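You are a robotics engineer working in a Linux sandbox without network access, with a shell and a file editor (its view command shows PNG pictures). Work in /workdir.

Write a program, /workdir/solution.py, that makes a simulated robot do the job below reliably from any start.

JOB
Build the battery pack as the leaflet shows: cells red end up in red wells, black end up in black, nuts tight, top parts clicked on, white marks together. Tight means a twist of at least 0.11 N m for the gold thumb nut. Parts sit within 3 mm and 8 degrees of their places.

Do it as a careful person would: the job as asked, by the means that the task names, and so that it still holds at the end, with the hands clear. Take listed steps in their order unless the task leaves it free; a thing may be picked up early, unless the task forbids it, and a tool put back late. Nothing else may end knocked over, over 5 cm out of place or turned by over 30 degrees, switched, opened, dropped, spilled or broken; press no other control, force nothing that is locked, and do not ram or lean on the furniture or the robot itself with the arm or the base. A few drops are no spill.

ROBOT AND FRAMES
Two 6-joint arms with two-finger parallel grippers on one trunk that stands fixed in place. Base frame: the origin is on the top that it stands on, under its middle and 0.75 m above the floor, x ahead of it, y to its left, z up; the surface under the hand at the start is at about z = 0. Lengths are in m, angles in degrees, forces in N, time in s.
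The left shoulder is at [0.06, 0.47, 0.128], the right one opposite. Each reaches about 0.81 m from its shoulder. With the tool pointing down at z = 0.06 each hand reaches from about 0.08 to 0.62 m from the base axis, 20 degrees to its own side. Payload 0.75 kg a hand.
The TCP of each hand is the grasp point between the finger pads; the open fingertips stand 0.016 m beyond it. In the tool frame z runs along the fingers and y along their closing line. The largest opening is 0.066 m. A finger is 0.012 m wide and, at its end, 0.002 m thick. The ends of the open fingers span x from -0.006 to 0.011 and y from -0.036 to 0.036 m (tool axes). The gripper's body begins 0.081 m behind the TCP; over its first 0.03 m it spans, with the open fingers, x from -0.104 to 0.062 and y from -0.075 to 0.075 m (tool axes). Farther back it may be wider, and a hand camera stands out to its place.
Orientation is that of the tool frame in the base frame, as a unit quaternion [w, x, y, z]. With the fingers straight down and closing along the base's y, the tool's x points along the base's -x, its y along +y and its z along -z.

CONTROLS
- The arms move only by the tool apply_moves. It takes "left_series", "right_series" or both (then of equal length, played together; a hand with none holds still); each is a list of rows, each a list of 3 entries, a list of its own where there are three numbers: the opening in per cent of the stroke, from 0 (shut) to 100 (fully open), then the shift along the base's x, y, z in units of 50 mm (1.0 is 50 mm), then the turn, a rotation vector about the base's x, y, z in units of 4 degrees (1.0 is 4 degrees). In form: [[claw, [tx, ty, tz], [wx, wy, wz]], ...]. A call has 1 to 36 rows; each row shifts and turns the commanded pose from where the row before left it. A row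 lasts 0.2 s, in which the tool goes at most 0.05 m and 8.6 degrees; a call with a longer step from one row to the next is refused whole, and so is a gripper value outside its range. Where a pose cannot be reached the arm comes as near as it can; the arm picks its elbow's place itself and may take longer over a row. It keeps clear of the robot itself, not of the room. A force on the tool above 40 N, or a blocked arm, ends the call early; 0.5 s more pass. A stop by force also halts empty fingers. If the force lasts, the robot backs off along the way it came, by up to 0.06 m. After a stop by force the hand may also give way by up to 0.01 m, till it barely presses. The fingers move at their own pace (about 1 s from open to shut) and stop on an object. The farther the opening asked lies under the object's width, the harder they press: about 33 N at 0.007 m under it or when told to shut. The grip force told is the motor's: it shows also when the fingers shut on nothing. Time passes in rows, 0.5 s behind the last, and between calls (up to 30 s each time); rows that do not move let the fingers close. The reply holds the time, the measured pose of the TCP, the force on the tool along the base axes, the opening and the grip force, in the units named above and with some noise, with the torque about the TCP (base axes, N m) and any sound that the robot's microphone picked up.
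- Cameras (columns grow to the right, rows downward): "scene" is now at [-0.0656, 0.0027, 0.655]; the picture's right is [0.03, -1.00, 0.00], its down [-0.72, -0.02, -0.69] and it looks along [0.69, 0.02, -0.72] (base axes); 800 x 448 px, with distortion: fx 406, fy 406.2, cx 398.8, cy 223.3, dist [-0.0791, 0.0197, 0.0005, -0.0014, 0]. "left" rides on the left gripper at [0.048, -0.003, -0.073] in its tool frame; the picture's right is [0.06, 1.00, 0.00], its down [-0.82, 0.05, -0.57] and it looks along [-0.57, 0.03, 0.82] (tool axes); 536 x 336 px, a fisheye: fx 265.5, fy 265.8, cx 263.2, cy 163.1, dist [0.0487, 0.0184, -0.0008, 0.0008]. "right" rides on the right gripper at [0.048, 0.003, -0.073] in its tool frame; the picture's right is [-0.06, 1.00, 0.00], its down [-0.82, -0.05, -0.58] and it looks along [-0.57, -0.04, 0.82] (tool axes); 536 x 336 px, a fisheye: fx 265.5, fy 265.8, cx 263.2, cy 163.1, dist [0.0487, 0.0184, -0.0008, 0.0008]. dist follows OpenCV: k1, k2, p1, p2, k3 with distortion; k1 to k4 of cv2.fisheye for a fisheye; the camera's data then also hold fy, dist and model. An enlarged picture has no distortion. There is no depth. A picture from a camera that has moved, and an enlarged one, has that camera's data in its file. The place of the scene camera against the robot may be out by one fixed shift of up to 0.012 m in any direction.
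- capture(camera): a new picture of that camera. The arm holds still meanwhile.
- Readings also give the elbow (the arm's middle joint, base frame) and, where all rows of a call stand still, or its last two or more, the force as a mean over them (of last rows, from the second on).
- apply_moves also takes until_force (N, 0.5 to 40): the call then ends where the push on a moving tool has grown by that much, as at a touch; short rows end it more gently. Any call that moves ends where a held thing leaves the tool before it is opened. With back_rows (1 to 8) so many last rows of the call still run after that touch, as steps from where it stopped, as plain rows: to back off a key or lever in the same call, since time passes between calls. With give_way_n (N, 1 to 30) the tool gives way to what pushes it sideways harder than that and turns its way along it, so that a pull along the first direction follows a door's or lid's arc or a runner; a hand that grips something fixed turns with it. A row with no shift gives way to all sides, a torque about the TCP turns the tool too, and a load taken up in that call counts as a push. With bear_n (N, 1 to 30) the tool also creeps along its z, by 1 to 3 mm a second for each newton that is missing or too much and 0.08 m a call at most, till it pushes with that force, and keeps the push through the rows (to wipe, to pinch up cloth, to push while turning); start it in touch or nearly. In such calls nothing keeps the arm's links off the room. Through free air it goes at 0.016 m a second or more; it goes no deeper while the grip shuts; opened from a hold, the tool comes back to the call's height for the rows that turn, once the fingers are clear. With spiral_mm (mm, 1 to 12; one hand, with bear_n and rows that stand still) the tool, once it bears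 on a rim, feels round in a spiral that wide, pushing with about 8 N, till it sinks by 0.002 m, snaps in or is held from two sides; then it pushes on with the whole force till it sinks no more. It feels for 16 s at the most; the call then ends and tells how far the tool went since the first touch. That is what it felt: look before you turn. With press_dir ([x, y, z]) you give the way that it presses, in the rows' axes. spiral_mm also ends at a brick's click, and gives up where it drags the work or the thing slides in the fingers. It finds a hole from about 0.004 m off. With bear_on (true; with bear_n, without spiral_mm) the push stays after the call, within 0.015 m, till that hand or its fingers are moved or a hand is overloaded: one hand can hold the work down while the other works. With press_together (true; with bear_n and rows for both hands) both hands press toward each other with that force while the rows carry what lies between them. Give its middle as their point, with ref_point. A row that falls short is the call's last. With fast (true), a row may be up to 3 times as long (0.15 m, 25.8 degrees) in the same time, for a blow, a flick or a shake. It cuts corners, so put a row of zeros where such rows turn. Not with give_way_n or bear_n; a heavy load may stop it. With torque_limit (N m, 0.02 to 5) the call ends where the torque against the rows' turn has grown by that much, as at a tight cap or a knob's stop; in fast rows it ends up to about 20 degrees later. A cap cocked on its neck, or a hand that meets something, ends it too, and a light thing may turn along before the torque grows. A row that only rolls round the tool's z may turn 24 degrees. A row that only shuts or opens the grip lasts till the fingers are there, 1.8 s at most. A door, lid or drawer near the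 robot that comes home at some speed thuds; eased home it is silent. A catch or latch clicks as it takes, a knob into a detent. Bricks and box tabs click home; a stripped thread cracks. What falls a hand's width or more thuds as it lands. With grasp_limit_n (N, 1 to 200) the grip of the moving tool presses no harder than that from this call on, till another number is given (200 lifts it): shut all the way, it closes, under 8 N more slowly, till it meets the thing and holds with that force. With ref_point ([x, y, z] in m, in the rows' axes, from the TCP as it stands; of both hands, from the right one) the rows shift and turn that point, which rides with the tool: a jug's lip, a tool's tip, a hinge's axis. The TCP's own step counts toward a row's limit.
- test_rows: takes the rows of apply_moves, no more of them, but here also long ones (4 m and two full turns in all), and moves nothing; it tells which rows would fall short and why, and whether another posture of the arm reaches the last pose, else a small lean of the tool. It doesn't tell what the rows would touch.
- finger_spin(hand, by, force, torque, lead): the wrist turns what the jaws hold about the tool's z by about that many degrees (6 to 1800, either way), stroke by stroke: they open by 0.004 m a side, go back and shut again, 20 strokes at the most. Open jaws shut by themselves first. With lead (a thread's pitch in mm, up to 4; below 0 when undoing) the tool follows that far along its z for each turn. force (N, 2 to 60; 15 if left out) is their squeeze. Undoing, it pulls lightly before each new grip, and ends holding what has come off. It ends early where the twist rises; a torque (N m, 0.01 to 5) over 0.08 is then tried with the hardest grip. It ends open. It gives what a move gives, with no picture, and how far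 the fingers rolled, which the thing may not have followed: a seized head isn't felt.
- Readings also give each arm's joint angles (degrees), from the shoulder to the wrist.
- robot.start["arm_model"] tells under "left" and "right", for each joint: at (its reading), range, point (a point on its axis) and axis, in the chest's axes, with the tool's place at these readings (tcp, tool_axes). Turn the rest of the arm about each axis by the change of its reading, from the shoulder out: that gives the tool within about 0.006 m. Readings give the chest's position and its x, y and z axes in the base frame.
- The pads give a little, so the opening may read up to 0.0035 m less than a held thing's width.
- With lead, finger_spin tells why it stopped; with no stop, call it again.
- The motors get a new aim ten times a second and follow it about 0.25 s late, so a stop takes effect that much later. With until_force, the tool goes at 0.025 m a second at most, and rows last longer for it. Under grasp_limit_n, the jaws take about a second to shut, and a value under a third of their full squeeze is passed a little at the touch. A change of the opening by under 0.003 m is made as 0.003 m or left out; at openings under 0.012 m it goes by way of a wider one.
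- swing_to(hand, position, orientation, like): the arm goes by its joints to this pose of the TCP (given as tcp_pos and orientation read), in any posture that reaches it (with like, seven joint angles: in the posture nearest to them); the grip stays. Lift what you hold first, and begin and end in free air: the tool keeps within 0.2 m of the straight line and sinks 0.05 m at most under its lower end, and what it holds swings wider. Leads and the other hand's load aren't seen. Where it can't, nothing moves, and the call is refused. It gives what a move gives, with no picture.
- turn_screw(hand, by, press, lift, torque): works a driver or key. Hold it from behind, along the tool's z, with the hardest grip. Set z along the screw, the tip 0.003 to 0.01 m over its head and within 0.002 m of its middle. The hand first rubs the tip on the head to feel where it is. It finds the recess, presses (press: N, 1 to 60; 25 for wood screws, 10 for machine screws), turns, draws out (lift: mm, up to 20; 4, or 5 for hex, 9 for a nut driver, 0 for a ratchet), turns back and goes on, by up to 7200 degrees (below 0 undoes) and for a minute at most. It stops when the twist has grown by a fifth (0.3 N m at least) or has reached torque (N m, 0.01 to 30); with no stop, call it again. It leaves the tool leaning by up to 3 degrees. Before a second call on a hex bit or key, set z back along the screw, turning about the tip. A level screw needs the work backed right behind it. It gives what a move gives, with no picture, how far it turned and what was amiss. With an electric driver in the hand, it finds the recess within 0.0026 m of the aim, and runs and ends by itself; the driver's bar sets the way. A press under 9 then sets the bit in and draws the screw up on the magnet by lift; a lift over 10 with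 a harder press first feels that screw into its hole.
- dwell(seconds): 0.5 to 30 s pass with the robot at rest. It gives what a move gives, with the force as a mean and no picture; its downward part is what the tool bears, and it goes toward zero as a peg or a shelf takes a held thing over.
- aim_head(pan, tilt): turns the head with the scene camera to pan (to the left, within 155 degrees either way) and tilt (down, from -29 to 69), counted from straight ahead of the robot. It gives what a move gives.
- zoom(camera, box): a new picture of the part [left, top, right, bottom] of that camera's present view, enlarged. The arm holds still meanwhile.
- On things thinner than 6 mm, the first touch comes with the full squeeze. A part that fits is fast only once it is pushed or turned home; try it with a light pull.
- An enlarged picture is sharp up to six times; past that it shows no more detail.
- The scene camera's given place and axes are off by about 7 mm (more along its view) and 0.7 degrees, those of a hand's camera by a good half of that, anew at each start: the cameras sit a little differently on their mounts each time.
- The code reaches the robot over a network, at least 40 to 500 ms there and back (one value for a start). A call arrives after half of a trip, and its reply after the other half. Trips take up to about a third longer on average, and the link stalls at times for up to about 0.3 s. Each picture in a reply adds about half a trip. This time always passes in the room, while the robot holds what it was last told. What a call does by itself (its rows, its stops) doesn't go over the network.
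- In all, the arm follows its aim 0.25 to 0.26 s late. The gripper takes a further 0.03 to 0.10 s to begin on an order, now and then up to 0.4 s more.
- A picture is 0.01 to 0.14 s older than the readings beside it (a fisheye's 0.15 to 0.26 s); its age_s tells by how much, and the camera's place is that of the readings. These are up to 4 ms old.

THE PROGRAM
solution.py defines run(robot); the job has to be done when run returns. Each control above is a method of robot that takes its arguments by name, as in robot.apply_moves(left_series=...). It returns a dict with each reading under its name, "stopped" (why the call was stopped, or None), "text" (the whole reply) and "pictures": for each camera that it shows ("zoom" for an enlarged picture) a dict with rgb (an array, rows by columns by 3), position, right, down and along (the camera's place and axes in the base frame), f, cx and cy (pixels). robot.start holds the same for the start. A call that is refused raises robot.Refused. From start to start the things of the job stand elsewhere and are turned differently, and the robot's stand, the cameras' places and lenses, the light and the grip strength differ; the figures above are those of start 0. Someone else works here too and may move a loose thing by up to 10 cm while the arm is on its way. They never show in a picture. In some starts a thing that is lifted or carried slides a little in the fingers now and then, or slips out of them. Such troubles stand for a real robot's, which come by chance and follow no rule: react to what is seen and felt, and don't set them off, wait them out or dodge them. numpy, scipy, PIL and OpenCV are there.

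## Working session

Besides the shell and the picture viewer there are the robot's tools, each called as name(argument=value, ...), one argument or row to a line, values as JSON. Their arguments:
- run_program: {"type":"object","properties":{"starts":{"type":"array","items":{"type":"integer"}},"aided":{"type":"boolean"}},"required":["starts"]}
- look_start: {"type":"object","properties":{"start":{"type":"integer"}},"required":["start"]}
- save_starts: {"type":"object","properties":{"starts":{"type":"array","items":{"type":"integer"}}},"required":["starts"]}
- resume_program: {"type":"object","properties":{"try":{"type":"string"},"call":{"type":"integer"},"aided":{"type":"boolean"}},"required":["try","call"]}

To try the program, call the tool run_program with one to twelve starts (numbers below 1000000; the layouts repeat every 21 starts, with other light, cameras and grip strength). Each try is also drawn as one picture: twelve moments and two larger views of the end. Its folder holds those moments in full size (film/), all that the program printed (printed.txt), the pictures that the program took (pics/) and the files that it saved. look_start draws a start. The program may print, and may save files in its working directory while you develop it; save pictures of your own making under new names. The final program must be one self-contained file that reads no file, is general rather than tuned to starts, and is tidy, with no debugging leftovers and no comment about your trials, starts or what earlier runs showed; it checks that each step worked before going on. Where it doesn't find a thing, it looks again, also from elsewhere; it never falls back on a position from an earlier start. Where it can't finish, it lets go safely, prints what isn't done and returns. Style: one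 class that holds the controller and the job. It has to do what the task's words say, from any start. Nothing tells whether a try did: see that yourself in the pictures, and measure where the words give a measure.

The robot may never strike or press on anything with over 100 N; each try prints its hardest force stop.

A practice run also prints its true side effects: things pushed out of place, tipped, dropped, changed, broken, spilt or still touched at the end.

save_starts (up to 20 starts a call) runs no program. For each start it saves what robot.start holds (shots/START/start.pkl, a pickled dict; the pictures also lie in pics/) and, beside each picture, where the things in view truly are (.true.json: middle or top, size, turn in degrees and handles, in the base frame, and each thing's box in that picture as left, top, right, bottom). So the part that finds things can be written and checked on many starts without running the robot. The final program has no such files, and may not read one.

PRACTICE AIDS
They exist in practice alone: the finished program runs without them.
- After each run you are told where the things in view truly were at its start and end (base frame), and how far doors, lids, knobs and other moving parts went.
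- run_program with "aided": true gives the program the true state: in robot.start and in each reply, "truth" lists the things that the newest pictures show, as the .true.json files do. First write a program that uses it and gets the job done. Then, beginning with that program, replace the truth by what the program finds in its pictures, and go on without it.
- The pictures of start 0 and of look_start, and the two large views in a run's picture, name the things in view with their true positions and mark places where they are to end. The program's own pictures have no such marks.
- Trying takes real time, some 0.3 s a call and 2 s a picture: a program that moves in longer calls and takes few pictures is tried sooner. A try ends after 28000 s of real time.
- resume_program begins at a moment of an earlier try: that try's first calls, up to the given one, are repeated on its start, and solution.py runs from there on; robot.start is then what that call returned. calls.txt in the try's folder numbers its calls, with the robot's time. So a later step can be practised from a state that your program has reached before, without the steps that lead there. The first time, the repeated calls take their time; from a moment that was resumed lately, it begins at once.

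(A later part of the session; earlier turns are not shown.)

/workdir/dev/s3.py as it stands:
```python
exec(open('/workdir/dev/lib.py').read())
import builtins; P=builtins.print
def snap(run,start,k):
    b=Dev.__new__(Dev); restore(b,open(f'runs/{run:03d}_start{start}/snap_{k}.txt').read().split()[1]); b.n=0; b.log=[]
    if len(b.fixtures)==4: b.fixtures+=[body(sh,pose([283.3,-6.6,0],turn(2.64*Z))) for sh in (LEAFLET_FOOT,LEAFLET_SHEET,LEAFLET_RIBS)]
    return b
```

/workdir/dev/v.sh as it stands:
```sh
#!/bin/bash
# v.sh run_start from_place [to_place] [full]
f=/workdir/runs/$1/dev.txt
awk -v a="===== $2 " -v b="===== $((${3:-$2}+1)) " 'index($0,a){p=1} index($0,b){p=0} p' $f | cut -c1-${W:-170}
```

```bash
cd /workdir && for s in 24 26 29 32 33; do echo "#### $s"; W=150 dev/v.sh 025_start$s 11 12 | grep -E "stroke|nut \[|twist|STOP|Trouble|=====" | awk '{printf "%s\n", $0}' | sed -E 's/ +/ /g' | cut -c1-90 | awk 'NR<=200' | grep -vE "^[0-9]+ nut \[ ?0.0[0-9]* (2|3|1)\." | head -34; done
```

```text
#### 24
590 ===== 11 a thumb nut cpu 129
629 stroke left 0 165.0 [-44. 35. 57. -0. 88. -44.]
633 nut [0.01 4.24 0. ] holder [-2.99 0.21 -0.06]
636 nut [0.02 4.26 0. ] holder [-2.75 0.25 -0.03]
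737 nut [0.02 0.65 0. ] holder [-0.14 5.59 1.18]
747 nut [0.03 0.34 0. ] holder [0.17 6.1 1. ]
758 nut [ 0.03 -0.11 0. ] holder [0.01 6.7 1.27]
762 STOPPED stopped in row 4 (left hand): the torque grew by the amount asked; the command
767 nut [ 0.03 -0.02 0. ] holder [0.38 6.81 1.12]
773 twist 0.0 lag [-0.11 -0.2 -0.32 -0.12 0. -0.01]
774 twist 0.117 lag [-0.01 -0.07 -0.24 -0.23 0.1 0.44]
775 twist 0.198 lag [ 0.03 -0.03 -0.25 -0.24 0.07 1.11]
776 twist 0.274 lag [-0. 0.21 -0.44 -0.14 0.03 1.55]
779 ===== 12 a thumb nut cpu 152
Trouble: the nut is no longer where it was.
822 stroke right 35 142.5 [ 36. 44. 47. 35. 86. -86.]
825 nut [0. 4.39 0. ] holder [1.35 6.4 0.64]
830 nut [0.01 4.39 0. ] holder [1.33 6.46 0.64]
840 nut [0.01 4.11 0. ] holder [ 1.44 3.78 -1.25]
908 nut [0. 1.82 0. ] holder [12.51 -4.14 -8.62]
Trouble: the holder has moved.
929 stroke right 40 157.5 [ 33. 44. 50. 40. 88. -94.]
Trouble: the holder has moved.
936 stroke right 40 157.5 [ 33. 44. 50. 40. 88. -94.]
Trouble: the holder has moved.
943 stroke right 40 157.5 [ 33. 44. 50. 40. 88. -94.]
Trouble: the holder has moved.
950 stroke right 40 157.5 [ 33. 44. 50. 40. 88. -94.]
Trouble: the holder has moved.
957 stroke right 40 157.5 [ 33. 44. 50. 40. 88. -94.]
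Trouble: the holder has moved.
964 stroke right 40 157.5 [ 33. 44. 50. 40. 88. -94.]
Trouble: the holder has moved.
971 stroke right 40 157.5 [ 33. 44. 50. 40. 88. -94.]
#### 26
566 ===== 11 a thumb nut cpu 128
599 stroke left 0 165.0 [-43. 39. 50. -0. 92. -42.]
602 nut [0.01 4.56 0. ] holder [ 0.57 1.28 -0.29]
605 nut [0.01 4.7 0. ] holder [ 0.46 1.27 -0.31]
616 nut [0.01 4.38 0. ] holder [ 0.32 3.29 -0.45]
627 nut [0.01 4.03 0. ] holder [ 0.92 3.59 -0.6 ]
688 nut [0. 1.74 0. ] holder [ 2.02 4.61 -0.89]
716 nut [0.01 0.74 0. ] holder [ 2.28 4.86 -1.06]
725 nut [0.01 0.35 0. ] holder [ 3.3 5.24 -1.14]
736 nut [ 0.01 -0.1 0. ] holder [ 3.68 5.4 -1.25]
738 STOPPED stopped in row 6 (left hand): the torque grew by the amount asked; the command
743 nut [ 0.01 -0.13 0. ] holder [ 3.64 5.15 -1.45]
749 twist 0.0 lag [ 0.01 0.1 0.04 -0.23 -0.11 0. ]
750 twist 0.147 lag [ 0. 0.12 0.22 -0.16 -0.05 1.02]
751 twist 0.157 lag [-0.18 0.14 0.22 -0.2 -0.11 1.24]
752 twist 0.107 lag [-0.84 0.48 0.18 -0.19 0.05 1.09]
753 twist 0.106 lag [-1.39 0.51 0.05 -0.28 0.23 0.48]
754 twist 0.112 lag [-1.43 0.73 -0.07 -0.17 0.28 1.11]
755 twist 0.187 lag [-1.16 0.74 -0.04 0.11 0.51 1.38]
756 twist 0.204 lag [-1.06 0.85 -0.24 -0.01 0.48 1.24]
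757 twist 0.261 lag [-0.86 0.84 -0.22 -0.06 0.33 1.57]
760 ===== 12 a thumb nut cpu 150
798 stroke right 35 142.5 [ 36. 43. 50. 35. 83. -85.]
801 nut [0.02 4.62 0. ] holder [ 4.88 5.35 -1.82]
805 nut [0.01 4.59 0. ] holder [ 4.89 5.35 -1.8 ]
816 nut [0.02 4.24 0. ] holder [ 5.78 4.33 -1.63]
Trouble: the holder has moved.
860 stroke right 40 150.0 [ 33. 45. 49. 40. 86. -91.]
864 nut [0. 2.8 0. ] holder [14.46 -3.42 -5.83]
Trouble: the holder has moved.
881 stroke right 40 150.0 [ 33. 43. 51. 40. 85. -90.]
Trouble: the holder has moved.
887 stroke right 40 150.0 [ 33. 43. 51. 40. 85. -91.]
Trouble: the holder has moved.
#### 29
572 ===== 11 a thumb nut cpu 146
608 stroke left 35 165.0 [-53. 42. 52. 35. 89. -94.]
611 nut [0.01 4.38 0. ] holder [-6.3 -0.71 1.74]
615 nut [0.01 4.48 0. ] holder [-6.52 -0.72 1.78]
626 nut [0.01 4.23 0. ] holder [-6.39 -0.8 1.82]
710 nut [0.01 0.97 0. ] holder [-4.24 -0.76 0.88]
721 nut [0.01 0.59 0. ] holder [-3.85 -0.19 1.29]
729 nut [0.01 0.2 0. ] holder [-3.82 -0.04 1.45]
733 STOPPED stopped in row 18 (left hand): the torque grew by the amount asked; the comman
738 nut [ 0.01 -0.04 0. ] holder [-3.5 0.02 1.14]
744 twist 0.0 lag [ 0.09 -0.19 -0.12 -0.04 0.1 0.02]
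745 twist 0.115 lag [ 0.28 0.05 -0.3 -0.17 -0.25 0.1 ]
746 twist 0.276 lag [ 0.38 0.15 -0.62 -0.55 -0.62 0.9 ]
747 twist 0.365 lag [ 0.47 -0.07 -0.66 -0.4 -0.67 1.36]
750 ===== 12 a thumb nut cpu 181
785 stroke right 40 120.0 [ 32. 44. 49. 39. 77. -79.]
788 nut [0. 4.42 0. ] holder [-2.57 0.18 0.81]
791 nut [0.01 4.37 0. ] holder [-2.6 0.19 0.79]
802 nut [0.02 4.06 0. ] holder [-1.11 -1.69 -1.59]
822 nut [0. 3.49 0. ] holder [ 1.91 -3.68 -3.48]
833 nut [0. 3.24 0. ] holder [ 2.79 -4.33 -4.07]
Trouble: the holder has moved.
861 stroke right 40 127.5 [ 32. 43. 52. 40. 77. -82.]
Trouble: the holder has moved.
866 stroke right 40 127.5 [ 32. 43. 52. 40. 77. -82.]
Trouble: the holder has moved.
871 stroke right 40 127.5 [ 32. 43. 52. 40. 77. -82.]
Trouble: the holder has moved.
876 stroke right 40 127.5 [ 32. 43. 52. 40. 77. -82.]
Trouble: the holder has moved.
881 stroke right 40 127.5 [ 32. 43. 52. 40. 77. -82.]
Trouble: the holder has moved.
886 stroke right 40 127.5 [ 32. 43. 52. 40. 77. -82.]
Trouble: the holder has moved.
#### 32
700 ===== 11 a thumb nut cpu 176
739 stroke left 35 120.0 [-47. 42. 50. 34. 77. -75.]
742 nut [0.03 4.72 0. ] holder [-1. 0.57 -0.49]
745 nut [0.01 4.64 0. ] holder [-0.91 0.6 -0.47]
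755 nut [0.01 4.22 0. ] holder [-0.97 1.75 0.27]
766 nut [0.01 4.13 0. ] holder [-1.1 1.79 0.31]
893 nut [0.01 0.6 0. ] holder [-0.35 3.44 1. ]
904 nut [0. 0.21 0. ] holder [-0.11 3.44 1.02]
913 nut [0. 0.06 0. ] holder [-0.26 3.51 1. ]
919 STOPPED stopped in row 8 (left hand): the torque grew by the amount asked; the command
924 nut [ 0. -0.01 0. ] holder [-0.03 3.71 0.96]
930 twist 0.0 lag [-0. -0.01 -0.18 0.07 -0.13 0.27]
931 twist 0.065 lag [ 0.3 -0.16 -0.06 0.06 -0.16 0.9 ]
932 twist -0.015 lag [ 0.24 0.07 -0.16 0.03 -0.07 0.82]
933 twist 0.133 lag [ 0.14 0.07 -0.18 -0.25 -0.3 0.9 ]
934 twist 0.036 lag [-0.3 -0.02 -0.31 0. -0.14 0.72]
935 twist -0.065 lag [-0.69 -0.02 -0.54 0.02 -0.18 0.95]
936 twist -0.083 lag [-1.43 0.47 -0.7 0.31 -0.14 0.32]
937 twist -0.355 lag [-2.19 0.38 -0.84 1.25 -0.17 -0.46]
938 twist -0.069 lag [-2.42 0.38 -1.02 0.72 -0.1 0.33]
939 twist 0.011 lag [-2.2 0.69 -1.02 0.31 0.11 0.79]
940 twist 0.044 lag [-2.3 0.81 -1.31 0.28 0.46 1.22]
941 twist 0.043 lag [-2.55 1.31 -1.5 0.27 0.33 1.08]
946 nut [ 0.01 -0.08 0. ] holder [-0.35 3.84 0.6 ]
955 nut [0.01 0. 0. ] holder [0.07 4.09 0.52]
960 STOPPED stopped in row 4 (left hand): the torque grew by the amount asked; the command
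965 nut [0.01 0.01 0. ] holder [0.15 4.63 0.52]
970 twist 0.0 lag [ 0. -0.11 -0.19 0.1 -0.13 0.16]
971 twist 0.187 lag [-0.01 0.21 -0.28 -0.5 -0.26 0.81]
972 twist 0.178 lag [-0.37 0.22 -0.56 -0.33 -0.22 0.91]
973 twist 0.032 lag [-0.76 0.13 -0.67 0.03 0.04 0.37]
974 twist 0.122 lag [-0.91 0.22 -0.89 -0.16 0.14 0.89]
975 twist 0.16 lag [-0.98 0.1 -1.02 -0.3 -0.01 1.3 ]
976 twist 0.278 lag [-1.11 0.58 -1.37 -0.57 0.05 1.69]
#### 33
575 ===== 11 a thumb nut cpu 138
608 stroke left 30 157.5 [-51. 43. 47. 30. 89. -89.]
611 nut [0.01 4.67 0. ] holder [-1.06 0.76 0.86]
616 nut [0. 4.74 0. ] holder [-1.09 0.8 0.81]
625 nut [0. 4.37 0. ] holder [-1.08 0.91 0.94]
635 nut [0. 3.95 0. ] holder [-1.14 1.1 1.08]
657 nut [0. 3.35 0. ] holder [-1.1 1.12 1.08]
726 nut [0. 0.84 0. ] holder [0.2 0.74 0.62]
734 nut [0.01 0.47 0. ] holder [0.58 0.52 0.46]
742 nut [0. 0.12 0. ] holder [0.63 0.43 0.35]
745 STOPPED stopped in row 8 (left hand): the torque grew by the amount asked; the command
750 nut [0.01 0.06 0. ] holder [0.59 2.33 0.51]
756 twist 0.0 lag [ 0.1 0. -0.1 -0.06 0.09 0.12]
757 twist 0.153 lag [ 0.17 -0.08 -0.1 -0.4 -0.11 1.38]
758 twist 0.173 lag [ 0.42 0.12 -0.3 -0.74 -0.28 1.17]
759 twist 0.069 lag [ 0.23 -0.07 -0.6 -0.3 -0.04 0.9 ]
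760 twist 0.036 lag [-0.18 0.12 -0.9 -0.24 -0.2 1.12]
761 twist 0.059 lag [-0.12 0.01 -1.01 -0.11 0.07 1.2 ]
762 twist 0.169 lag [ 0.31 0.09 -1.24 -0.58 0. 1.58]
763 twist 0.236 lag [ 0.22 -0.02 -1.27 -0.62 0.35 1.52]
764 twist 0.204 lag [ 0.1 -0.03 -1.3 -0.44 0.28 1.75]
767 ===== 12 a thumb nut cpu 172
Trouble: the nut has slipped.
843 stroke right 40 112.5 [ 33. 41. 55. 38. 70. -74.]
846 nut [0.02 4.65 0.01] holder [0.56 3.14 0.58]
849 nut [0. 4.51 0. ] holder [0.56 3.13 0.55]
858 nut [0. 4.24 0. ] holder [ 2.84 1.49 -0.89]
917 nut [0. 2.69 0.01] holder [ 17.43 -10.43 -11.88]
968 nut [0. 1.14 0. ] holder [ 26.37 -18.58 -18.2 ]
Trouble: the holder has moved.
981 stroke right 40 127.5 [ 30. 46. 46. 40. 82. -84.]
Trouble: the holder has moved.
986 stroke right 40 127.5 [ 30. 46. 46. 40. 82. -84.]
Trouble: the holder has moved.
```

```bash
cd /workdir && W=150 dev/v.sh 025_start35 6 | grep -v "  look " | sed -E 's/ +/ /g' | head -90
```

```text
362 ===== 6 the spacer frame cpu 88
365 tiles H [ 0.81 233. ] cov:0.82/465 cel*:0.82/9 cel*:0.89/51 cel*:0.57/26 cel*:0.29/12 spa:0.75/766 lin:0.73/132 lin:0.95/116 fus:0.74/93 mod:0.
365 plan 7.5 [('right', 35, 59, [22, 12, 123, 51, 43, 74]), ('right', 35, 59, [45, 42, 62, 30, 54, 121])]
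384 looked [ 0.64 1.62 70.82] [ 0.55 -0.21 -0.08] F [-13.6, -12.9, -5.2] open 57.6
388 looked [ 1.36 1.03 43.25] [0.15 0.05 0.1 ] F [-4.0, -2.8, 2.0] open 57.6
392 feel [ 0.89 0.92 37.38] [0.46 0.03 0.11] F [1.8, 2.1, 3.7] open 57.6
393 feel [ 0.25 0.66 36.19] [0.6 0.19 0.16] F [-7.4, -6.9, 1.7] open 57.6
394 feel [ 0.25 0.66 36.09] [0.6 0.19 0.16] F [5.0, 3.4, 8.1] open 57.6
395 feel [ 0.14 0.57 36. ] [0.68 0.32 0.03] F [6.0, 4.7, 6.2] open 57.6
396 feel [-0.07 0.46 35.79] [ 0.63 0.42 -0.02] F [1.8, 1.2, 4.6] open 57.6
397 feel [-0.2 0.38 35.7 ] [0.7 0.5 0.01] F [6.0, 4.7, 8.0] open 57.6
398 feel [-0.36 0.34 35.27] [0.53 0.32 0.03] F [0.4, -1.4, 6.4] open 57.6
399 feel [-0.24 0.42 35.25] [0.45 0.24 0.01] F [6.5, 4.8, 9.8] open 57.6
400 feel [-0.24 0.42 35.25] [0.45 0.24 0.01] F [-0.5, -2.4, 7.2] open 57.6
402 looked [ 0.85 1.16 36.08] [ 0.08 0.13 -0.05] F [-0.5, -2.4, 7.2] open 57.6
408 looked [ 1.99 0.72 46.99] [-0.19 -0.39 -0.26] F [10.8, 9.2, -3.8] open 57.6
412 feel [ 1.03 0.24 36.73] [ 0.48 -1.03 -0.27] F [14.8, 13.9, 0.3] open 57.6
413 feel [ 0.73 0.33 36.62] [ 0.43 -1.18 -0.06] F [14.1, 12.7, -0.2] open 57.6
414 feel [-0.78 0.02 35.1 ] [ 0.4 -1.26 0.16] F [9.7, 9.8, -0.8] open 57.6
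415 feel [-0.68 -0.18 35.2 ] [ 0.4 -1.26 0.16] F [10.4, 11.5, -2.1] open 57.6
416 feel [-0.87 -0.53 34.96] [ 0.18 -1.7 0.19] F [11.6, 11.2, -0.5] open 57.6
418 looked [ 0.76 0.54 35.82] [-0.13 -1.73 0.05] F [11.6, 11.2, -0.5] open 57.6
424 looked [ 1.68 1.21 43.26] [-0.47 -0.08 -0.13] F [-6.0, -6.7, 0.1] open 57.6
428 feel [ 0.92 1.21 37.69] [-0.75 0. -0. ] F [-7.7, -7.4, 0.3] open 57.6
429 feel [ 0.13 0.87 37.35] [-0.91 0.31 0.1 ] F [-2.5, -2.3, 2.4] open 57.6
430 feel [-0.7 -0.07 36.03] [-1.51 0.68 0.22] F [-13.5, -13.8, -0.2] open 57.6
431 feel [ 0.07 0.34 35.44] [-1.45 0.43 0.22] F [-6.4, -5.8, 1.4] open 57.6
432 feel [ 0.09 0.32 35.53] [-1.52 0.35 0.2 ] F [-12.2, -14.1, -0.5] open 57.6
433 feel [-0.32 0.39 35.2 ] [-1.68 0.65 -0.21] F [-11.2, -10.3, 0.6] open 57.6
434 feel [-0.44 0.31 35.2 ] [-1.62 0.75 -0.27] F [7.6, 7.0, 6.2] open 57.6
435 feel [-0.42 0.29 34.99] [-1.68 0.65 -0.21] F [6.7, 4.5, 6.9] open 57.6
437 looked [ 0.77 1.18 36.1 ] [ 0.04 0.57 -0.14] F [6.7, 4.5, 6.9] open 57.6
443 looked [ 0.92 1.22 46.95] [ 0.17 -0.35 -0.18] F [9.2, 10.3, -2.1] open 57.6
447 feel [-0.32 -0.55 35.32] [ 0.46 -0.61 -0.23] F [14.8, 14.3, 1.2] open 57.6
448 feel [-0.7 -0.43 34.32] [ 0.53 -0.74 -0.1 ] F [11.9, 12.2, 2.2] open 57.6
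450 looked [ 0.73 0.5 35.29] [ 0.53 -0.76 -0.23] F [11.9, 12.2, 2.2] open 57.6
456 looked [ 0.77 0.47 29.52] [ 4.8 0.42 -0.49] F [-12.6, -12.0, 2.9] open 57.6
460 feel [ 0.61 0.14 23.56] [-0.11 0.35 0.02] F [-17.0, -19.3, 4.9] open 57.6
461 feel [ 0.61 0.15 23.46] [-0.1 0.33 0.1 ] F [-11.1, -12.3, 7.4] open 57.6
462 feel [ 0.71 0.25 23.46] [-0.1 0.33 0.1 ] F [-8.7, -11.5, 8.5] open 57.6
463 feel [ 0.91 0.55 23.36] [-0.08 0.66 0.11] F [-15.4, -17.7, 5.9] open 57.6
464 feel [ 1.16 1.19 23.38] [0.08 0.51 0.07] F [4.4, 1.1, 13.1] open 57.6
465 feel [ 1.07 1.26 23.36] [-0.02 0.41 0.13] F [2.0, -0.6, 9.0] open 57.6
466 feel [ 1.03 1.27 23.29] [-0.43 0.14 0.14] F [-12.2, -13.2, 2.7] open 57.6
467 feel [ 1.08 1.27 23.29] [-0.42 -0.01 0.1 ] F [-12.0, -12.2, 2.6] open 57.6
468 feel [ 1.03 1.27 23.29] [-0.43 0.14 0.14] F [5.1, 2.7, 10.3] open 57.6
Trouble: the holder has moved.
474 tiles H [ 0.22 300. ] cov:0.84/465 cel*:0.06/49 cel*:0.08/51 cel*:0.26/37 cel*:0.22/7 spa:0.14/279 lin:0.83/132 lin:0.93/116 fus:0.75/93 mod:0.
475 STOPPED stopped in row 4 (right hand): the force on the tool passed its limit at 40 N (the readings are from after the stop); the commanded pose i
Trouble: the right arm was stopped (stopped in row 4 (right hand): the force on the tool passed its limit at 40 N (the readings are from after the sto
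480 tiles H [ 0.07 315. ] cov:0.85/465 cel*:0.05/55 cel*:0.11/55 cel*:0.02/41 cel*:0.04/45 spa:0.17/287 lin:0.83/132 lin:0.94/116 fus:0.75/93 mod:0
481 STOPPED stopped in row 4 (right hand): the force on the tool passed its limit at 40 N (the readings are from after the stop); the commanded pose i
Trouble: the right arm was stopped (stopped in row 4 (right hand): the force on the tool passed its limit at 40 N (the readings are from after the sto
485 tiles H [ 0.13 253. ] cov:0.84/465 cel*:0.08/37 cel*:0.03/34 cel*:0.03/30 cel*:0.00/5 spa:0.15/286 lin:0.83/132 lin:0.94/116 fus:0.76/93 mod:0.
486 STOPPED stopped in row 4 (right hand): the force on the tool passed its limit at 40 N (the readings are from after the stop); the commanded pose i
Trouble: the right arm was stopped (stopped in row 4 (right hand): the force on the tool passed its limit at 40 N (the readings are from after the sto
490 tiles H [ 0.06 257. ] cov:0.84/465 cel*:0.03/37 cel*:0.03/35 cel*:0.03/32 cel*:0.00/7 spa:0.13/287 lin:0.84/132 lin:0.94/116 fus:0.77/93 mod:0.
491 STOPPED stopped in row 4 (right hand): the force on the tool passed its limit at 40 N (the readings are from after the stop); the commanded pose i
Trouble: the right arm was stopped (stopped in row 4 (right hand): the force on the tool passed its limit at 40 N (the readings are from after the sto
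495 tiles H [ 0.02 267. ] cov:0.84/465 cel*:0.00/48 cel*:0.00/44 cel*:0.00/34 cel*:0.00/7 spa:0.14/286 lin:0.84/132 lin:0.94/116 fus:0.76/93 mod:0.
496 STOPPED stopped in row 4 (right hand): the force on the tool passed its limit at 40 N (the readings are from after the stop); the commanded pose i
Trouble: the right arm was stopped (stopped in row 4 (right hand): the force on the tool passed its limit at 40 N (the readings are from after the sto
500 tiles H [ 0.01 278. ] cov:0.85/465 cel*:0.02/49 cel*:0.00/49 cel*:0.03/37 cel*:0.13/13 spa:0.13/281 lin:0.81/132 lin:0.92/116 fus:0.76/93 mod:0
501 STOPPED stopped in row 4 (right hand): the force on the tool passed its limit at 40 N (the readings are from after the stop); the commanded pose i
Trouble: the right arm was stopped (stopped in row 4 (right hand): the force on the tool passed its limit at 40 N (the readings are from after the sto
504 SOUND ['heard: thud']
Not done: the spacer frame, a link, a link, a link, the cover, a thumb nut, a thumb nut, the balance module, the fuse, the dust cap.
calls 504 cpu 150
```

```bash
cd /workdir && for s in 27 23 31; do echo "### $s"; W=190 dev/v.sh 025_start$s 14 | grep -v "tiles" | sed -E 's/ +/ /g' | head -42; done
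```

```text
### 27
1053 ===== 14 the fuse cpu 192
1056 plan 10.1 [('left', 23, 28, [-17, 38, 76, 24, 57, -72]), ('left', 65, 28, [-60, 31, 87, 81, 48, 73])]
1059 look l [ 0.89 -0.18 0.46 -0.09 0.07 0.15] ('fuse', (0.82), [0.52, 0.27, 0.52, 0.59, -0.04, 0.49]) H [0. 0.]
1062 look l [ 0.16 -0.04 -0.16 -0.03 -0. 0.06] ('fuse', (0.79), [-0.09, -0.03, 0.05, -0.01, 0.05, 0.06]) H [0. 0.]
1072 look l [-0.81 0.47 -0.94 0.12 -0.17 0.09] ('fuse', (0.6), [-1.58, -0.57, 1.44, 1.93, -1.5, 1.97]) ('cover', (0.53), [-0.09, -0.17, 0.05, -0.01, 0.01, -0.1]) H [ 0.63 103. ]
1072 looked [-1.59 0.02 40.41] [2.3 0.92 1.26] F [1.0, -0.9, 6.2] open 28.9
1076 look l [ 0.39 0.23 -0.45 0.04 -0.04 0.01] ('fuse', (0.46), [-0.03, 0.03, 0.09, 0.01, -0.1, -0.03]) ('cover', (0.57), [-0.07, 0.05, 0.04, -0.06, -0.11, 0.11]) H [ 0.74 98. ]
1076 looked [-0.13 -0.37 13.8 ] [0.01 0.02 0.05] F [0.0, -1.5, 3.6] open 28.9
1078 feel [0.17 0.24 7.95] [ 0.25 0.28 -0.15] F [-3.7, 0.5, 5.5] open 28.9
1079 feel [0.18 0.25 7.66] [ 0.26 0.28 -0.14] F [-1.5, 1.5, 5.4] open 28.9
1080 feel [0.07 0.36 6.96] [ 0.2 0.28 -0.04] F [-3.6, 1.6, 7.3] open 28.9
1081 feel [0.07 0.37 6.86] [ 0.2 0.28 -0.04] F [-3.5, 2.0, 6.7] open 28.9
1082 feel [0.09 0.39 6.34] [ 0.04 0.45 -0.01] F [-3.9, 2.3, 6.5] open 28.9
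1083 feel [0.2 0.3 6.15] [ 0.53 0.42 -0.38] F [-5.8, 3.3, 7.9] open 28.9
1084 feel [ 1.51 -0.2 6.51] [ 0.33 0.26 -0.49] F [-2.7, 0.1, 7.2] open 28.9
1085 feel [ 1.55 -0.24 6.54] [ 0.23 0.19 -0.55] F [-2.9, -1.3, 8.8] open 28.9
1086 feel [0.6 0.03 6.09] [ 0.02 0.11 -0.4 ] F [-1.5, 0.5, 7.9] open 28.9
1088 look l [-0.11 0.18 -0.12 0.01 -0.02 -0.03] ('fuse', (0.46), [0.08, -0.01, -0.11, 0.08, -0.21, -0.0]) ('cover', (0.59), [0.28, -0.27, -0.03, -0.05, -0.05, 0.05]) H [ 0.84 72. ]
1088 looked [-0.18 0.05 5.58] [ 0.13 0.29 -0.43] F [-1.5, 0.5, 7.9] open 28.9
1089 down [0.17 0.37 5.39] [-0.27 -0.2 0.05] F [-3.8, 5.2, 11.6] open 28.9
1090 SOUND ['heard: snap']
1090 bear [ 0.29 -0.01 0.74 0.08 -0.07 -0.25] [-4.43, 4.75, 17.8]
1091 pushed [ 0.52 0.06 -0.1 ] [ 0.17 -0.06 -0.19] F [-3.7, 5.6, 7.5] open 28.9
1095 look l [ 0.41 0.2 -0.51 0.05 0.07 -0.02] ('fuse', (0.62), [-3.75, 0.28, 2.66, -1.07, 3.56, -1.2]) H [ 0.56 220. ]
1095 miss [2.48 2.54 3.89] holder [13.84 1.92 -5.73]
1098 look l [-0.58 -1.94 -0.25 0.14 -0.27 -0.09] ('fuse', (0.6), [0.1, -0.21, -1.54, 0.07, -0.14, 0.04]) H [ 0.64 216. ]
1103 look l [ 0.38 -0.41 0.05 0.12 -0.05 0.06] ('fuse', (0.61), [0.59, -0.09, -0.7, 0.18, -0.38, 0.12]) H [ 0.7 310. ]
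1108 bear [-0.53 -0.77 1.09 0.25 0.32 -0.04] [-6.65, 5.86, 9.95]
1109 bear [-2.56 -0.61 0.93 0.42 0.64 -0.25] [2.3, -3.45, 21.82]
1110 bear [-4.2 -0.55 0.81 0.74 0.92 -0.1 ] [2.64, -4.05, 31.02]
1111 STOPPED stopped in row 4 (left hand): the force on the tool passed its limit at 47 N (the readings are from after the stop); the commanded pose is now the measured one
1111 bear [0. 0. 0. 0. 0. 0.] None
1116 look l [-0.5 0.94 0.36 0.01 0.17 -0.12] ('fuse', (0.25), [-2.77, -0.17, -1.26, 0.04, 2.1, 0.55]) H [ 0.64 152. ]
1116 miss [ 3.96 -1. 5.16] holder [13.75 2.04 -5.84]
Trouble: no hand can get there.
Trouble: no hand can get there.
Trouble: no hand can get there.
Trouble: no hand can get there.
Trouble: no hand can get there.
Trouble: no hand can get there.
Trouble: no hand can get there.
Trouble: no hand can get there.
### 23
1027 ===== 14 the fuse cpu 211
1030 plan 12.1 [('left', 28, 28, [-29, 17, 114, 38, 46, -95]), ('left', 60, 28, [-66, 25, 94, 74, 51, 75])]
1033 look l [ 0.42 -0.94 0.03 -0.03 -0.08 -0.25] ('fuse', (0.87), [0.29, 0.5, 0.24, -1.25, 1.08, -0.08]) H [0. 0.]
1038 look l [-0.18 -0.29 -0.3 -0.02 -0.03 -0.13] ('fuse', (0.79), [-0.09, -0.16, 0.07, 0.01, -0.11, 0.06]) H [0. 0.]
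1047 look l [-0.38 -1.1 0.81 0.1 -0.12 0.02] ('fuse', (0.62), [0.05, -0.5, -0.17, 1.71, -2.5, 1.03]) ('cover', (0.48), [-0.16, -0.12, -0.16, -0.01, 0.05, 0.01]) H [ 0.72 58. ]
1047 looked [-1.66 1.21 42.03] [1.75 2.21 1.11] F [-4.2, 10.3, 0.5] open 28.5
1051 look l [-0.19 -0.38 0.29 -0.03 -0.08 -0.04] ('fuse', (0.55), [0.07, -0.17, -0.3, 0.3, -0.83, -0.06]) ('cover', (0.64), [0.16, -0.02, 0.04, 0.02, 0.02, 0.0]) H [ 0.84 47. ]
1051 looked [-0.39 0.19 15.19] [0.2 0.41 0.2 ] F [-0.9, -1.6, 4.7] open 28.5
1055 feel [ 0.14 -0.36 8.28] [-0.2 -0.37 -0.43] F [-3.2, 6.0, 6.1] open 28.1
1056 feel [ 0.14 -0.36 8.18] [-0.2 -0.37 -0.43] F [-4.0, 5.4, 8.4] open 28.1
1057 feel [ 0.14 -0.39 8.09] [-0.48 -0.36 -0.2 ] F [-3.5, 4.8, 7.9] open 28.1
1058 feel [ 0.18 -0.33 8.03] [-0.66 -0.63 -0.17] F [-1.0, -1.6, 7.6] open 28.1
1059 feel [-0.06 0.26 7.58] [-0.6 -0.71 -0.27] F [-0.5, -5.0, 8.1] open 28.1
1060 feel [0.02 0.09 7.65] [-0.65 -0.81 -0.42] F [-2.4, 6.2, 7.0] open 28.1
1061 feel [0.01 0.15 7.54] [-0.49 -0.81 -0.46] F [-1.6, -0.8, 7.5] open 28.1
1062 feel [0.12 0.1 7.45] [-0.65 -0.81 -0.42] F [-2.4, 1.0, 8.4] open 28.1
1063 feel [0.13 0.1 7.35] [-0.65 -0.81 -0.42] F [-2.7, 0.9, 7.3] open 28.1
1065 look l [ 0.1 -0.34 0.06 0. 0.04 -0.05] ('fuse', (0.53), [-1.01, -0.02, -0.46, -0.44, -2.76, 0.37]) ('cover', (0.61), [0.11, -0.37, 0.1, -0.02, -0.07, 0.04]) H [ 0.9 49. ]
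1065 looked [-0.89 0.14 6.44] [-0.21 1.91 -1.16] F [-2.7, 0.9, 7.3] open 28.1
1066 down [-0.06 -0.47 5.51] [-0.11 -0.36 -0.01] F [-6.7, 11.7, 10.8] open 28.1
1067 SOUND ['heard: snap']
1067 bear [-0.22 -0.6 1.31 0.42 -0.15 0.05] [-9.1, 10.74, 17.74]
1068 pushed [-0.11 -0.42 0.39] [ 0.49 0.02 -0.03] F [-6.6, 10.8, 7.7] open 28.1
1072 look l [-0.04 -0.07 -0.27 -0.06 0.03 -0.07] ('fuse', (0.7), [-2.64, 0.55, 1.32, 0.1, 2.94, 0.52]) H [ 0.66 177. ]
1072 miss [2.47 1.69 3.07] holder [ 7.51 -4.08 -7.19]
1075 look l [-0.19 -1.09 0.28 -0.1 -0.23 -0.12] ('fuse', (0.65), [0.26, 0.02, -0.66, 0.0, -0.08, 0.1]) H [ 0.68 147. ]
1080 look l [ 0.06 0.11 -0.13 -0. -0.03 0.01] ('fuse', (0.59), [0.19, 0.08, -0.36, 0.11, 0.16, -0.02]) H [ 0.63 274. ]
1085 bear [ 0.99 0.5 0.98 -0.04 -0.15 0.12] [-3.34, 4.14, 12.14]
1086 bear [-1.34 1.01 -0.15 0.31 0.32 -0.01] [-4.14, 4.95, 17.57]
1087 bear [-2.54 1.04 -0.73 0.63 0.43 -0.1 ] [-1.51, 1.76, 27.82]
1088 STOPPED stopped in row 7 (left hand): the force on the tool passed its limit at 41 N (the readings are from after the stop); the commanded pose is now the measured one
1088 bear [0. 0. 0. 0. 0. 0.] [-2.33, 2.06, 37.71]
1093 look l [ 0.16 1.31 0.33 -0.11 0.27 -0.01] ('fuse', (0.52), [-0.46, 0.11, -0.67, 0.12, 1.02, -1.35]) H [ 0.58 141. ]
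1093 miss [ 1.53 -0.01 4.19] holder [ 6.8 -4. -7.29]
### 31
1012 ===== 14 the fuse cpu 177
1015 plan 10.0 [('left', 28, 28, [-32, 35, 83, 8, 89, 15]), ('left', 60, 28, [-65, 25, 93, 74, 49, -103])]
1018 look l [-0.15 -0.3 0.81 0.02 -0.08 0.22] ('fuse', (0.68), [-0.35, 0.74, -0.19, -0.23, -0.44, -0.34]) H [0. 0.]
1021 look l [-0.06 0.13 0.05 -0. -0.02 -0.02] ('fuse', (0.62), [-0.15, 0.14, 0.34, 0.26, 0.25, -0.66]) H [0. 0.]
1028 look l [-0.98 0.4 -0.89 0.34 -0.29 -0.3 ] ('fuse', (0.54), [0.26, 0.25, -1.61, -0.54, 7.55, 0.09]) ('cover', (0.73), [-0.47, -0.1, 0.01, -0.02, 0.19, 0.04]) H [ 0.73 20. ]
1028 looked [-3.47 0.47 39.97] [1.92 6.67 0.06] F [-3.3, 6.0, 1.9] open 28.4
1034 look l [ 1.27 0.53 0.55 -0.01 0.31 0.07] ('fuse', (0.59), [-0.01, 0.01, 0.09, 0.53, -3.06, 0.74]) ('cover', (0.54), [0.09, 0.03, 0.12, 0.04, -0.11, -0.0]) H [ 0.76 36. ]
1034 looked [ 1.14 1.54 12.95] [ 0.05 -3.15 -0.26] F [-0.3, 3.0, 2.8] open 28.4
1038 feel [-0.03 -0.21 8.21] [ 0.44 -0.45 1.4 ] F [-6.4, 12.6, 2.5] open 28.4
1039 feel [-0. -0.19 8.07] [ 0.67 -0.73 1.42] F [-5.9, 12.5, 3.6] open 28.4
1040 feel [ 0.2 -0.29 8.07] [ 0.73 -0.73 1.33] F [-3.7, 5.9, 4.7] open 28.4
1041 feel [-0.32 -0.34 7.61] [ 0.75 -0.9 1.48] F [-3.2, 8.3, 2.6] open 28.4
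1042 feel [-0.32 -0.28 7.61] [ 0.84 -0.91 1.54] F [-1.8, 5.0, 3.8] open 28.4
1043 feel [-0.3 -0.32 7.47] [ 0.95 -0.76 1.61] F [-2.1, 7.3, 2.6] open 28.4
1044 feel [-0.31 -0.38 7.47] [ 0.86 -0.75 1.55] F [-3.7, 6.0, 3.1] open 28.4
1045 feel [ 0.92 -0.38 7.83] [ 0.61 -0.99 1.68] F [-2.3, 0.9, 4.4] open 28.4
1046 feel [-0.01 -0.46 7.47] [ 0.79 -1.17 1.8 ] F [-3.4, 4.9, 3.0] open 28.4
1048 look l [ 0. -0.19 -0.1 -0.04 0.08 0.01] ('fuse', (0.55), [-0.2, 0.0, -0.01, 0.09, -0.71, 0.19]) ('cover', (0.57), [0.07, -0.4, 0.03, 0.07, 0.02, 0.11]) H [ 0.91 21. ]
1048 looked [-0.25 0.02 7.29] [ 0.74 -1.82 1.69] F [-3.4, 4.9, 3.0] open 28.4
1054 look l [ 0.04 0.1 0.13 0.15 -0.04 -0.06] ('fuse', (0.65), [0.15, -0.05, 0.01, -0.62, -0.78, -0.52]) ('cover', (0.55), [-0.16, 0.17, -0.1, -0.13, -0.02, 0.06]) H [ 0.74 32. ]
1054 looked [ 0.67 0.62 16.39] [-0.2 -0.55 0.2 ] F [4.3, -11.1, -2.9] open 28.4
1058 feel [ 0.08 -0.13 8.09] [-0.8 0.15 -1.57] F [4.0, -11.0, -2.3] open 28.4
1059 feel [ 0.13 -0.19 7.97] [-0.88 0.26 -1.64] F [2.9, -9.9, -2.9] open 28.4
1060 feel [ 0.12 -0.16 7.98] [-1.04 0.27 -1.6 ] F [3.2, -9.5, -2.3] open 28.4
1061 feel [ 0.12 -0.17 7.88] [-1.1 0.28 -1.5 ] F [2.5, -8.8, -1.7] open 28.4
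1062 feel [ 0.28 -0.3 7.53] [-1.39 0.15 -1.94] F [2.5, -9.6, -0.7] open 28.4
1063 feel [ 0.29 -0.21 7.44] [-1.45 0.15 -1.84] F [2.1, -9.1, 0.3] open 28.4
1064 feel [ 0.09 -0.03 7.13] [-1.18 0.13 -2.07] F [2.1, -5.7, -2.6] open 28.4
1065 feel [-0.1 -0.08 7.1 ] [-1.26 0.3 -2.12] F [4.4, -8.5, -2.0] open 28.4
1066 feel [ 0.06 -0.02 7.05] [-1.55 0.58 -2.05] F [5.4, -12.9, -2.6] open 28.4
1068 look l [ 0.66 0.02 0.24 0.11 -0.01 0. ] ('fuse', (0.66), [0.58, -0.02, 0.32, -0.99, -0.61, -0.6]) ('cover', (0.56), [0.04, -0.03, 0.07, -0.01, 0.02, -0.1]) H [ 0.74 40. ]
1068 looked [0.45 0.07 6.23] [-1.67 0. -0.78] F [5.4, -12.9, -2.6] open 28.4
1069 down [ 0.59 -0.26 5.5 ] [-0.59 -0.12 -0.28] F [-3.1, 9.4, 6.2] open 28.4
1070 bear [ 0.46 0.12 5.76 -0.07 -0.27 -0.49] [-6.23, 6.88, 17.84]
1071 bear [ 0.46 -0.08 5.56 0.15 -0.29 -0.62] [-8.93, 8.37, 28.52]
1072 SOUND ['heard: snap']
1072 bear [ 0.66 -0.87 0.56 0.01 0.24 -0.74] [-5.23, 6.26, 34.87]
1073 pushed [ 0.09 -0.73 -0.08] [-0.03 0.13 -0.06] F [0.4, 3.9, 3.0] open 28.4
1077 look l [ 0.59 -0.16 0.29 -0.02 0.02 0.04] ('fuse', (0.53), [-0.67, 0.39, 1.38, 0.01, 0.54, -1.24]) H [ 0.65 46. ]
1077 miss [0.52 1.3 1.47] holder [ 5.05 -7.62 -8.13]
```

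```bash
cd /workdir && cat dev/n1.py; export OMP_NUM_THREADS=1; python3 dev/n1.py 25 35 385 448 | cut -c1-200; python3 dev/f1.py 25
```

```text
exec(open('/workdir/dev/s3.py').read())
run,st,a,b=map(int,sys.argv[1:5])
L=pickle.load(open(f'runs/{run:03d}_start{st}/log.pkl','rb'))
for n in range(a,b):
    e=L[n-1]
    if e['control']!='apply_moves': continue
    nm='left' if 'left_series' in e['args'] else 'right'
    rows=e['args'][nm+'_series']; nx=L[n]['pre'][nm]
    sh=np.array([60,470*(1 if nm=='left' else -1),128])
    lag=twist_between(tool_pose(sh,nx['aim']),tool_pose(sh,e['post'][nm]['read']))
    P(n,[w for w in e['who'] if w not in('play','call','drive')][-2:],len(rows),'q',e['post'][nm]['read'].round(1),'lag',(e['post'][nm]['read']-nx['aim']).round(2),lag[:3].round(1),'F',e[nm+'_wrist_force'])
385 ['insert', 'glide'] 6 q [ 44.3  39.5  57.7  28.3  59.7 122.3] lag [ 0.   -0.07 -0.32 -0.02  0.22  0.  ] [0.2 0.4 2.6] F [0.7, 0.8, 5.4]
386 ['settle', 'nudge'] 2 q [ 44.3  39.7  57.9  28.4  59.7 122.2] lag [0. 0. 0. 0. 0. 0.] [0. 0. 0.] F [-4.0, -2.8, 2.0]
389 ['settle', 'nudge'] 2 q [ 44.2  39.9  58.4  28.2  59.6 122.4] lag [ 0.    0.    0.   -0.48  0.62  0.53] [-1.  -2.  -1.4] F [-1.7, -2.3, 1.9]
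390 ['settle', 'nudge'] 2 q [ 44.3  39.9  58.5  28.4  59.2 122.3] lag [ 0.    0.    0.   -0.25  0.32  0.39] [-0.5 -1.  -0.7] F [-8.3, -7.8, -0.8]
391 ['settle', 'nudge'] 2 q [ 44.3  39.9  58.6  28.8  58.9 121.8] lag [ 0.   -0.19 -0.3   0.    0.42  0.16] [-0.4  0.1  3.6] F [1.6, 0.6, 1.8]
392 ['feel', 'nudge'] 3 q [ 44.2  40.   58.5  28.9  58.6 121.5] lag [-0.04 -0.08 -0.66  0.16  0.06 -0.23] [1.7 1.7 5.3] F [1.8, 2.1, 3.7]
393 ['feel', 'nudge'] 2 q [ 44.2  39.9  58.9  29.3  58.3 121.1] lag [-0.09 -0.16 -0.39  0.53 -0.08 -0.69] [1.2 1.6 5.1] F [-7.4, -6.9, 1.7]
394 ['feel', 'nudge'] 2 q [ 44.2  39.9  59.   29.3  58.3 121.1] lag [-0.09 -0.15 -0.5   0.46 -0.09 -0.84] [1.7 1.8 5.6] F [5.0, 3.4, 8.1]
395 ['feel', 'nudge'] 2 q [ 44.1  39.9  59.1  29.4  58.3 121.2] lag [-0.12 -0.2  -0.37  0.59 -0.43 -0.94] [2.3 2.1 5.8] F [6.0, 4.7, 6.2]
396 ['feel', 'nudge'] 2 q [ 44.1  39.9  59.1  29.4  58.3 121.3] lag [-0.11 -0.19 -0.37  0.81 -0.42 -0.9 ] [1.9 2.6 6. ] F [1.8, 1.2, 4.6]
397 ['feel', 'nudge'] 2 q [ 44.1  39.9  59.2  29.6  58.3 121.2] lag [-0.15 -0.2  -0.29  1.07 -0.25 -1.01] [1.1 2.4 5.9] F [6.0, 4.7, 8.0]
398 ['feel', 'nudge'] 2 q [ 44.2  39.8  59.2  29.3  58.2 121.3] lag [-0.06 -0.23 -0.23  0.79  0.06 -0.74] [-0.3  1.7  5. ] F [0.4, -1.4, 6.4]
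399 ['feel', 'nudge'] 2 q [ 44.2  39.9  59.2  29.1  58.2 121.4] lag [-0.07 -0.21 -0.29  0.64  0.3  -0.61] [-0.5  1.1  4.8] F [6.5, 4.8, 9.8]
400 ['feel', 'nudge'] 2 q [ 44.2  39.9  59.2  29.1  58.2 121.4] lag [0. 0. 0. 0. 0. 0.] [0. 0. 0.] F [-0.5, -2.4, 7.2]
403 ['insert', 'glide'] 3 q [ 44.3  39.8  58.3  28.1  59.  122.6] lag [ 0.    0.41  0.   -0.23 -0.22  0.3 ] [ 0.9 -0.2 -4.5] F [0.3, 0.4, -6.2]
404 ['settle', 'nudge'] 2 q [ 44.3  39.8  58.2  28.4  59.1 122.3] lag [ 0.    0.35  0.    0.   -0.03  0.  ] [ 0.  -0.  -3.7] F [2.6, 3.8, -6.4]
405 ['settle', 'nudge'] 2 q [ 44.3  39.4  57.9  28.3  59.5 122.2] lag [ 0.    0.    0.    0.13 -0.09 -0.31] [0.  0.4 0.3] F [9.8, 7.3, -4.1]
406 ['settle', 'nudge'] 2 q [ 44.4  39.4  57.7  27.9  59.6 122.7] lag [0. 0. 0. 0. 0. 0.] [0. 0. 0.] F [10.8, 9.2, -3.8]
409 ['settle', 'nudge'] 3 q [ 44.3  39.2  59.5  28.6  58.3 122. ] lag [ 0.    0.01  0.   -0.27  0.48  0.58] [-1.  -1.3 -1.1] F [17.8, 16.7, -0.7]
410 ['settle', 'nudge'] 2 q [ 44.3  39.2  59.5  29.   58.3 121.1] lag [ 0.    0.    0.    0.21  0.51 -0.34] [-1.8 -0.4 -0.3] F [5.2, 5.3, -4.8]
411 ['settle', 'nudge'] 2 q [ 44.3  39.2  59.4  28.9  57.8 121.6] lag [-0.12  0.   -1.31  0.    1.31  0.8 ] [0.7 0.6 7.2] F [11.8, 10.5, -1.6]
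412 ['feel', 'nudge'] 4 q [ 44.4  39.1  60.6  29.   56.3 120.8] lag [-0.11 -0.12 -0.29  0.08 -0.11  0.3 ] [1.9 0.4 3.5] F [14.8, 13.9, 0.3]
413 ['feel', 'nudge'] 2 q [ 44.4  39.   60.6  28.9  56.3 120.6] lag [-0.11 -0.09 -0.54  0.01 -0.12  0.16] [2.7 0.9 4.7] F [14.1, 12.7, -0.2]
414 ['feel', 'nudge'] 2 q [ 44.5  38.9  61.2  29.1  56.  120.2] lag [-0.03 -0.25  0.09  0.46 -0.41 -0.53] [0.5 1.2 3.2] F [9.7, 9.8, -0.8]
415 ['feel', 'nudge'] 2 q [ 44.5  38.8  61.2  29.1  56.  120.2] lag [-0.05 -0.27  0.11  0.74 -0.16 -0.72] [-0.5  1.1  3.4] F [10.4, 11.5, -2.1]
416 ['feel', 'nudge'] 2 q [ 44.6  38.6  61.6  28.6  55.7 120.2] lag [0. 0. 0. 0. 0. 0.] [0. 0. 0.] F [11.6, 11.2, -0.5]
419 ['insert', 'glide'] 4 q [ 44.   39.1  58.1  28.4  59.4 122.4] lag [ 0.   -0.51  0.   -0.91  0.    0.55] [ 1.6 -1.8  4.2] F [-12.8, -11.5, -3.4]
420 ['settle', 'nudge'] 2 q [ 43.9  39.4  58.2  29.6  59.3 121.7] lag [-0.33 -0.08  0.    0.81  0.   -0.36] [ 1.5 -0.6  2. ] F [-7.7, -6.6, 0.8]
421 ['settle', 'nudge'] 2 q [ 44.2  39.5  58.1  29.1  59.2 122.1] lag [ 0.    0.    0.    0.31 -0.03 -0.04] [-0.4  0.7  0.5] F [-4.4, -5.0, 1.3]
422 ['settle', 'nudge'] 2 q [ 44.3  39.7  57.9  28.4  59.3 122.4] lag [0. 0. 0. 0. 0. 0.] [0. 0. 0.] F [-6.0, -6.7, 0.1]
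425 ['settle', 'nudge'] 2 q [ 44.4  39.8  57.9  28.2  59.4 122.6] lag [ 0.   -0.05  0.03  0.03  0.    0.16] [-0.1 -0.   0.4] F [0.6, 0.4, 1.9]
426 ['settle', 'nudge'] 2 q [ 44.3  40.   57.9  28.2  59.9 122.2] lag [ 0.    0.    0.05 -0.1   0.46 -0.21] [-1.3 -1.1 -1. ] F [-7.6, -7.8, 0.2]
427 ['settle', 'nudge'] 2 q [ 44.4  40.   57.7  28.2  59.6 122.5] lag [ 0.   -0.51  0.    0.15  0.08 -0.04] [-0.4  0.3  5.6] F [-4.6, -5.0, 0.7]
428 ['feel', 'nudge'] 3 q [ 44.4  40.2  57.8  28.2  59.  122.3] lag [-0.01 -0.32  0.18  0.4  -0.95 -0.44] [1.7 1.9 3.9] F [-7.7, -7.4, 0.3]
429 ['feel', 'nudge'] 2 q [ 44.4  40.3  57.7  28.3  59.4 122.4] lag [-0.02 -0.27  0.01  0.66 -0.58 -0.5 ] [0.8 2.2 4.4] F [-2.5, -2.3, 2.4]
430 ['feel', 'nudge'] 2 q [ 44.4  40.6  57.2  27.9  60.3 122.8] lag [ 0.   -0.16 -0.16  0.41  0.25 -0.37] [-1.   0.9  3.1] F [-13.5, -13.8, -0.2]
431 ['feel', 'nudge'] 2 q [ 44.4  40.7  57.2  27.8  60.  122.7] lag [-0.02 -0.14 -0.08  0.34 -0.04 -0.79] [-0.1  0.8  2.5] F [-6.4, -5.8, 1.4]
432 ['feel', 'nudge'] 2 q [ 44.4  40.6  57.2  27.7  60.  122.8] lag [-0.03 -0.16 -0.09  0.2  -0.22 -1.03] [0.8 0.8 2.8] F [-12.2, -14.1, -0.5]
433 ['feel', 'nudge'] 2 q [ 44.5  40.7  57.1  27.5  60.1 123.4] lag [ 0.04 -0.12 -0.15  0.29 -0.4  -0.36] [0.7 1.9 3.1] F [-11.2, -10.3, 0.6]
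434 ['feel', 'nudge'] 2 q [ 44.5  40.7  57.2  27.6  60.  123.4] lag [ 0.01 -0.15 -0.03  0.73 -0.41 -0.05] [-0.1  2.4  3.3] F [7.6, 7.0, 6.2]
435 ['feel', 'nudge'] 2 q [ 44.5  40.6  57.2  27.5  60.  123.4] lag [0. 0. 0. 0. 0. 0.] [0. 0. 0.] F [6.7, 4.5, 6.9]
438 ['insert', 'glide'] 4 q [ 44.7  40.7  56.2  26.1  61.5 124.3] lag [ 0.    0.55  0.   -0.16  0.54  0.  ] [-1.3 -1.3 -6.7] F [0.3, -0.4, -5.5]
439 ['settle', 'nudge'] 3 q [ 44.7  40.   56.2  26.3  60.8 124.3] lag [ 0.    0.    0.    0.   -0.21 -0.03] [0.6 0.4 0.3] F [17.0, 16.4, -0.4]
440 ['settle', 'nudge'] 2 q [ 44.7  39.9  56.4  26.4  60.8 124.3] lag [ 0.    0.    0.    0.14 -0.04 -0.02] [-0.1  0.3  0.2] F [5.9, 6.4, -3.4]
441 ['settle', 'nudge'] 2 q [ 44.8  39.9  56.3  26.4  60.8 124.3] lag [0. 0. 0. 0. 0. 0.] [0. 0. 0.] F [9.2, 10.3, -2.1]
444 ['settle', 'nudge'] 3 q [ 44.7  39.9  57.6  26.5  60.2 123.7] lag [ 0.    0.    0.   -0.25  0.74  0.32] [-1.7 -1.8 -1.2] F [15.0, 14.9, 1.3]
445 ['settle', 'nudge'] 2 q [ 44.7  39.8  57.7  26.8  59.5 123.1] lag [ 0.    0.    0.   -0.14  0.07 -0.23] [ 0.  -0.4 -0.3] F [13.6, 13.2, -1.0]
446 ['settle', 'nudge'] 2 q [ 44.7  39.8  57.8  26.7  59.2 123.2] lag [ 0.    0.   -1.25 -0.52  1.22  0.68] [0.7 0.1 6.1] F [12.7, 12.7, 0.6]
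447 ['feel', 'nudge'] 4 q [ 44.7  39.7  59.   27.2  58.1 122.8] lag [-0.04 -0.11 -0.3  -0.22  0.74  0.79] [-0.6 -1.1  2. ] F [14.8, 14.3, 1.2]
cell 36 first lateral median/90% [0.9 1.7] steps [14  9  4  4  0  2  0  1  2] look-vs-last [0.65 1.27] end z [ 9.36 11.48 12.11]
cellB 33 first lateral median/90% [0.63 1.34] steps [13 11  6  3  0  0  0  0  0] look-vs-last [0.6  0.93] end z [ 9.66 10.86 11.5 ]
spacer 27 first lateral median/90% [0.89 1.38] steps [7 6 3 1 3 2 1 2 2] look-vs-last [1.11 1.67] end z [18.01 34.41 35.66]
link 32 first lateral median/90% [0.83 1.37] steps [13 11  5  0  0  0  1  0  2] look-vs-last [0.37 0.93] end z [1.53 3.96 4.73]
cover 10 first lateral median/90% [0.53 1.39] steps [5 4 1 0 0 0 0 0 0] look-vs-last [0.6  0.85] end z [ 9.92 10.85 11.92]
nut 20 first lateral median/90% [0.65 1.46] steps [9 3 4 2 1 1 0 0 0] look-vs-last [0.5  1.03] end z [4.7  5.42 6.55]
module 13 first lateral median/90% [0.68 1.47] steps [1 2 0 1 0 0 0 0 9] look-vs-last [0.64 0.91] end z [2.08 4.26 5.12]
fuse 11 first lateral median/90% [0.89 1.29] steps [ 0  0  0  0  0  0  0  1 10] look-vs-last [1.02 1.51] end z [6.23 7.37 9.82]
cap 4 first lateral median/90% [0.69 1.2 ] steps [0 0 1 0 2 0 0 0 1] look-vs-last [0.39 0.54] end z [3.87 7.03 9.17]
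```

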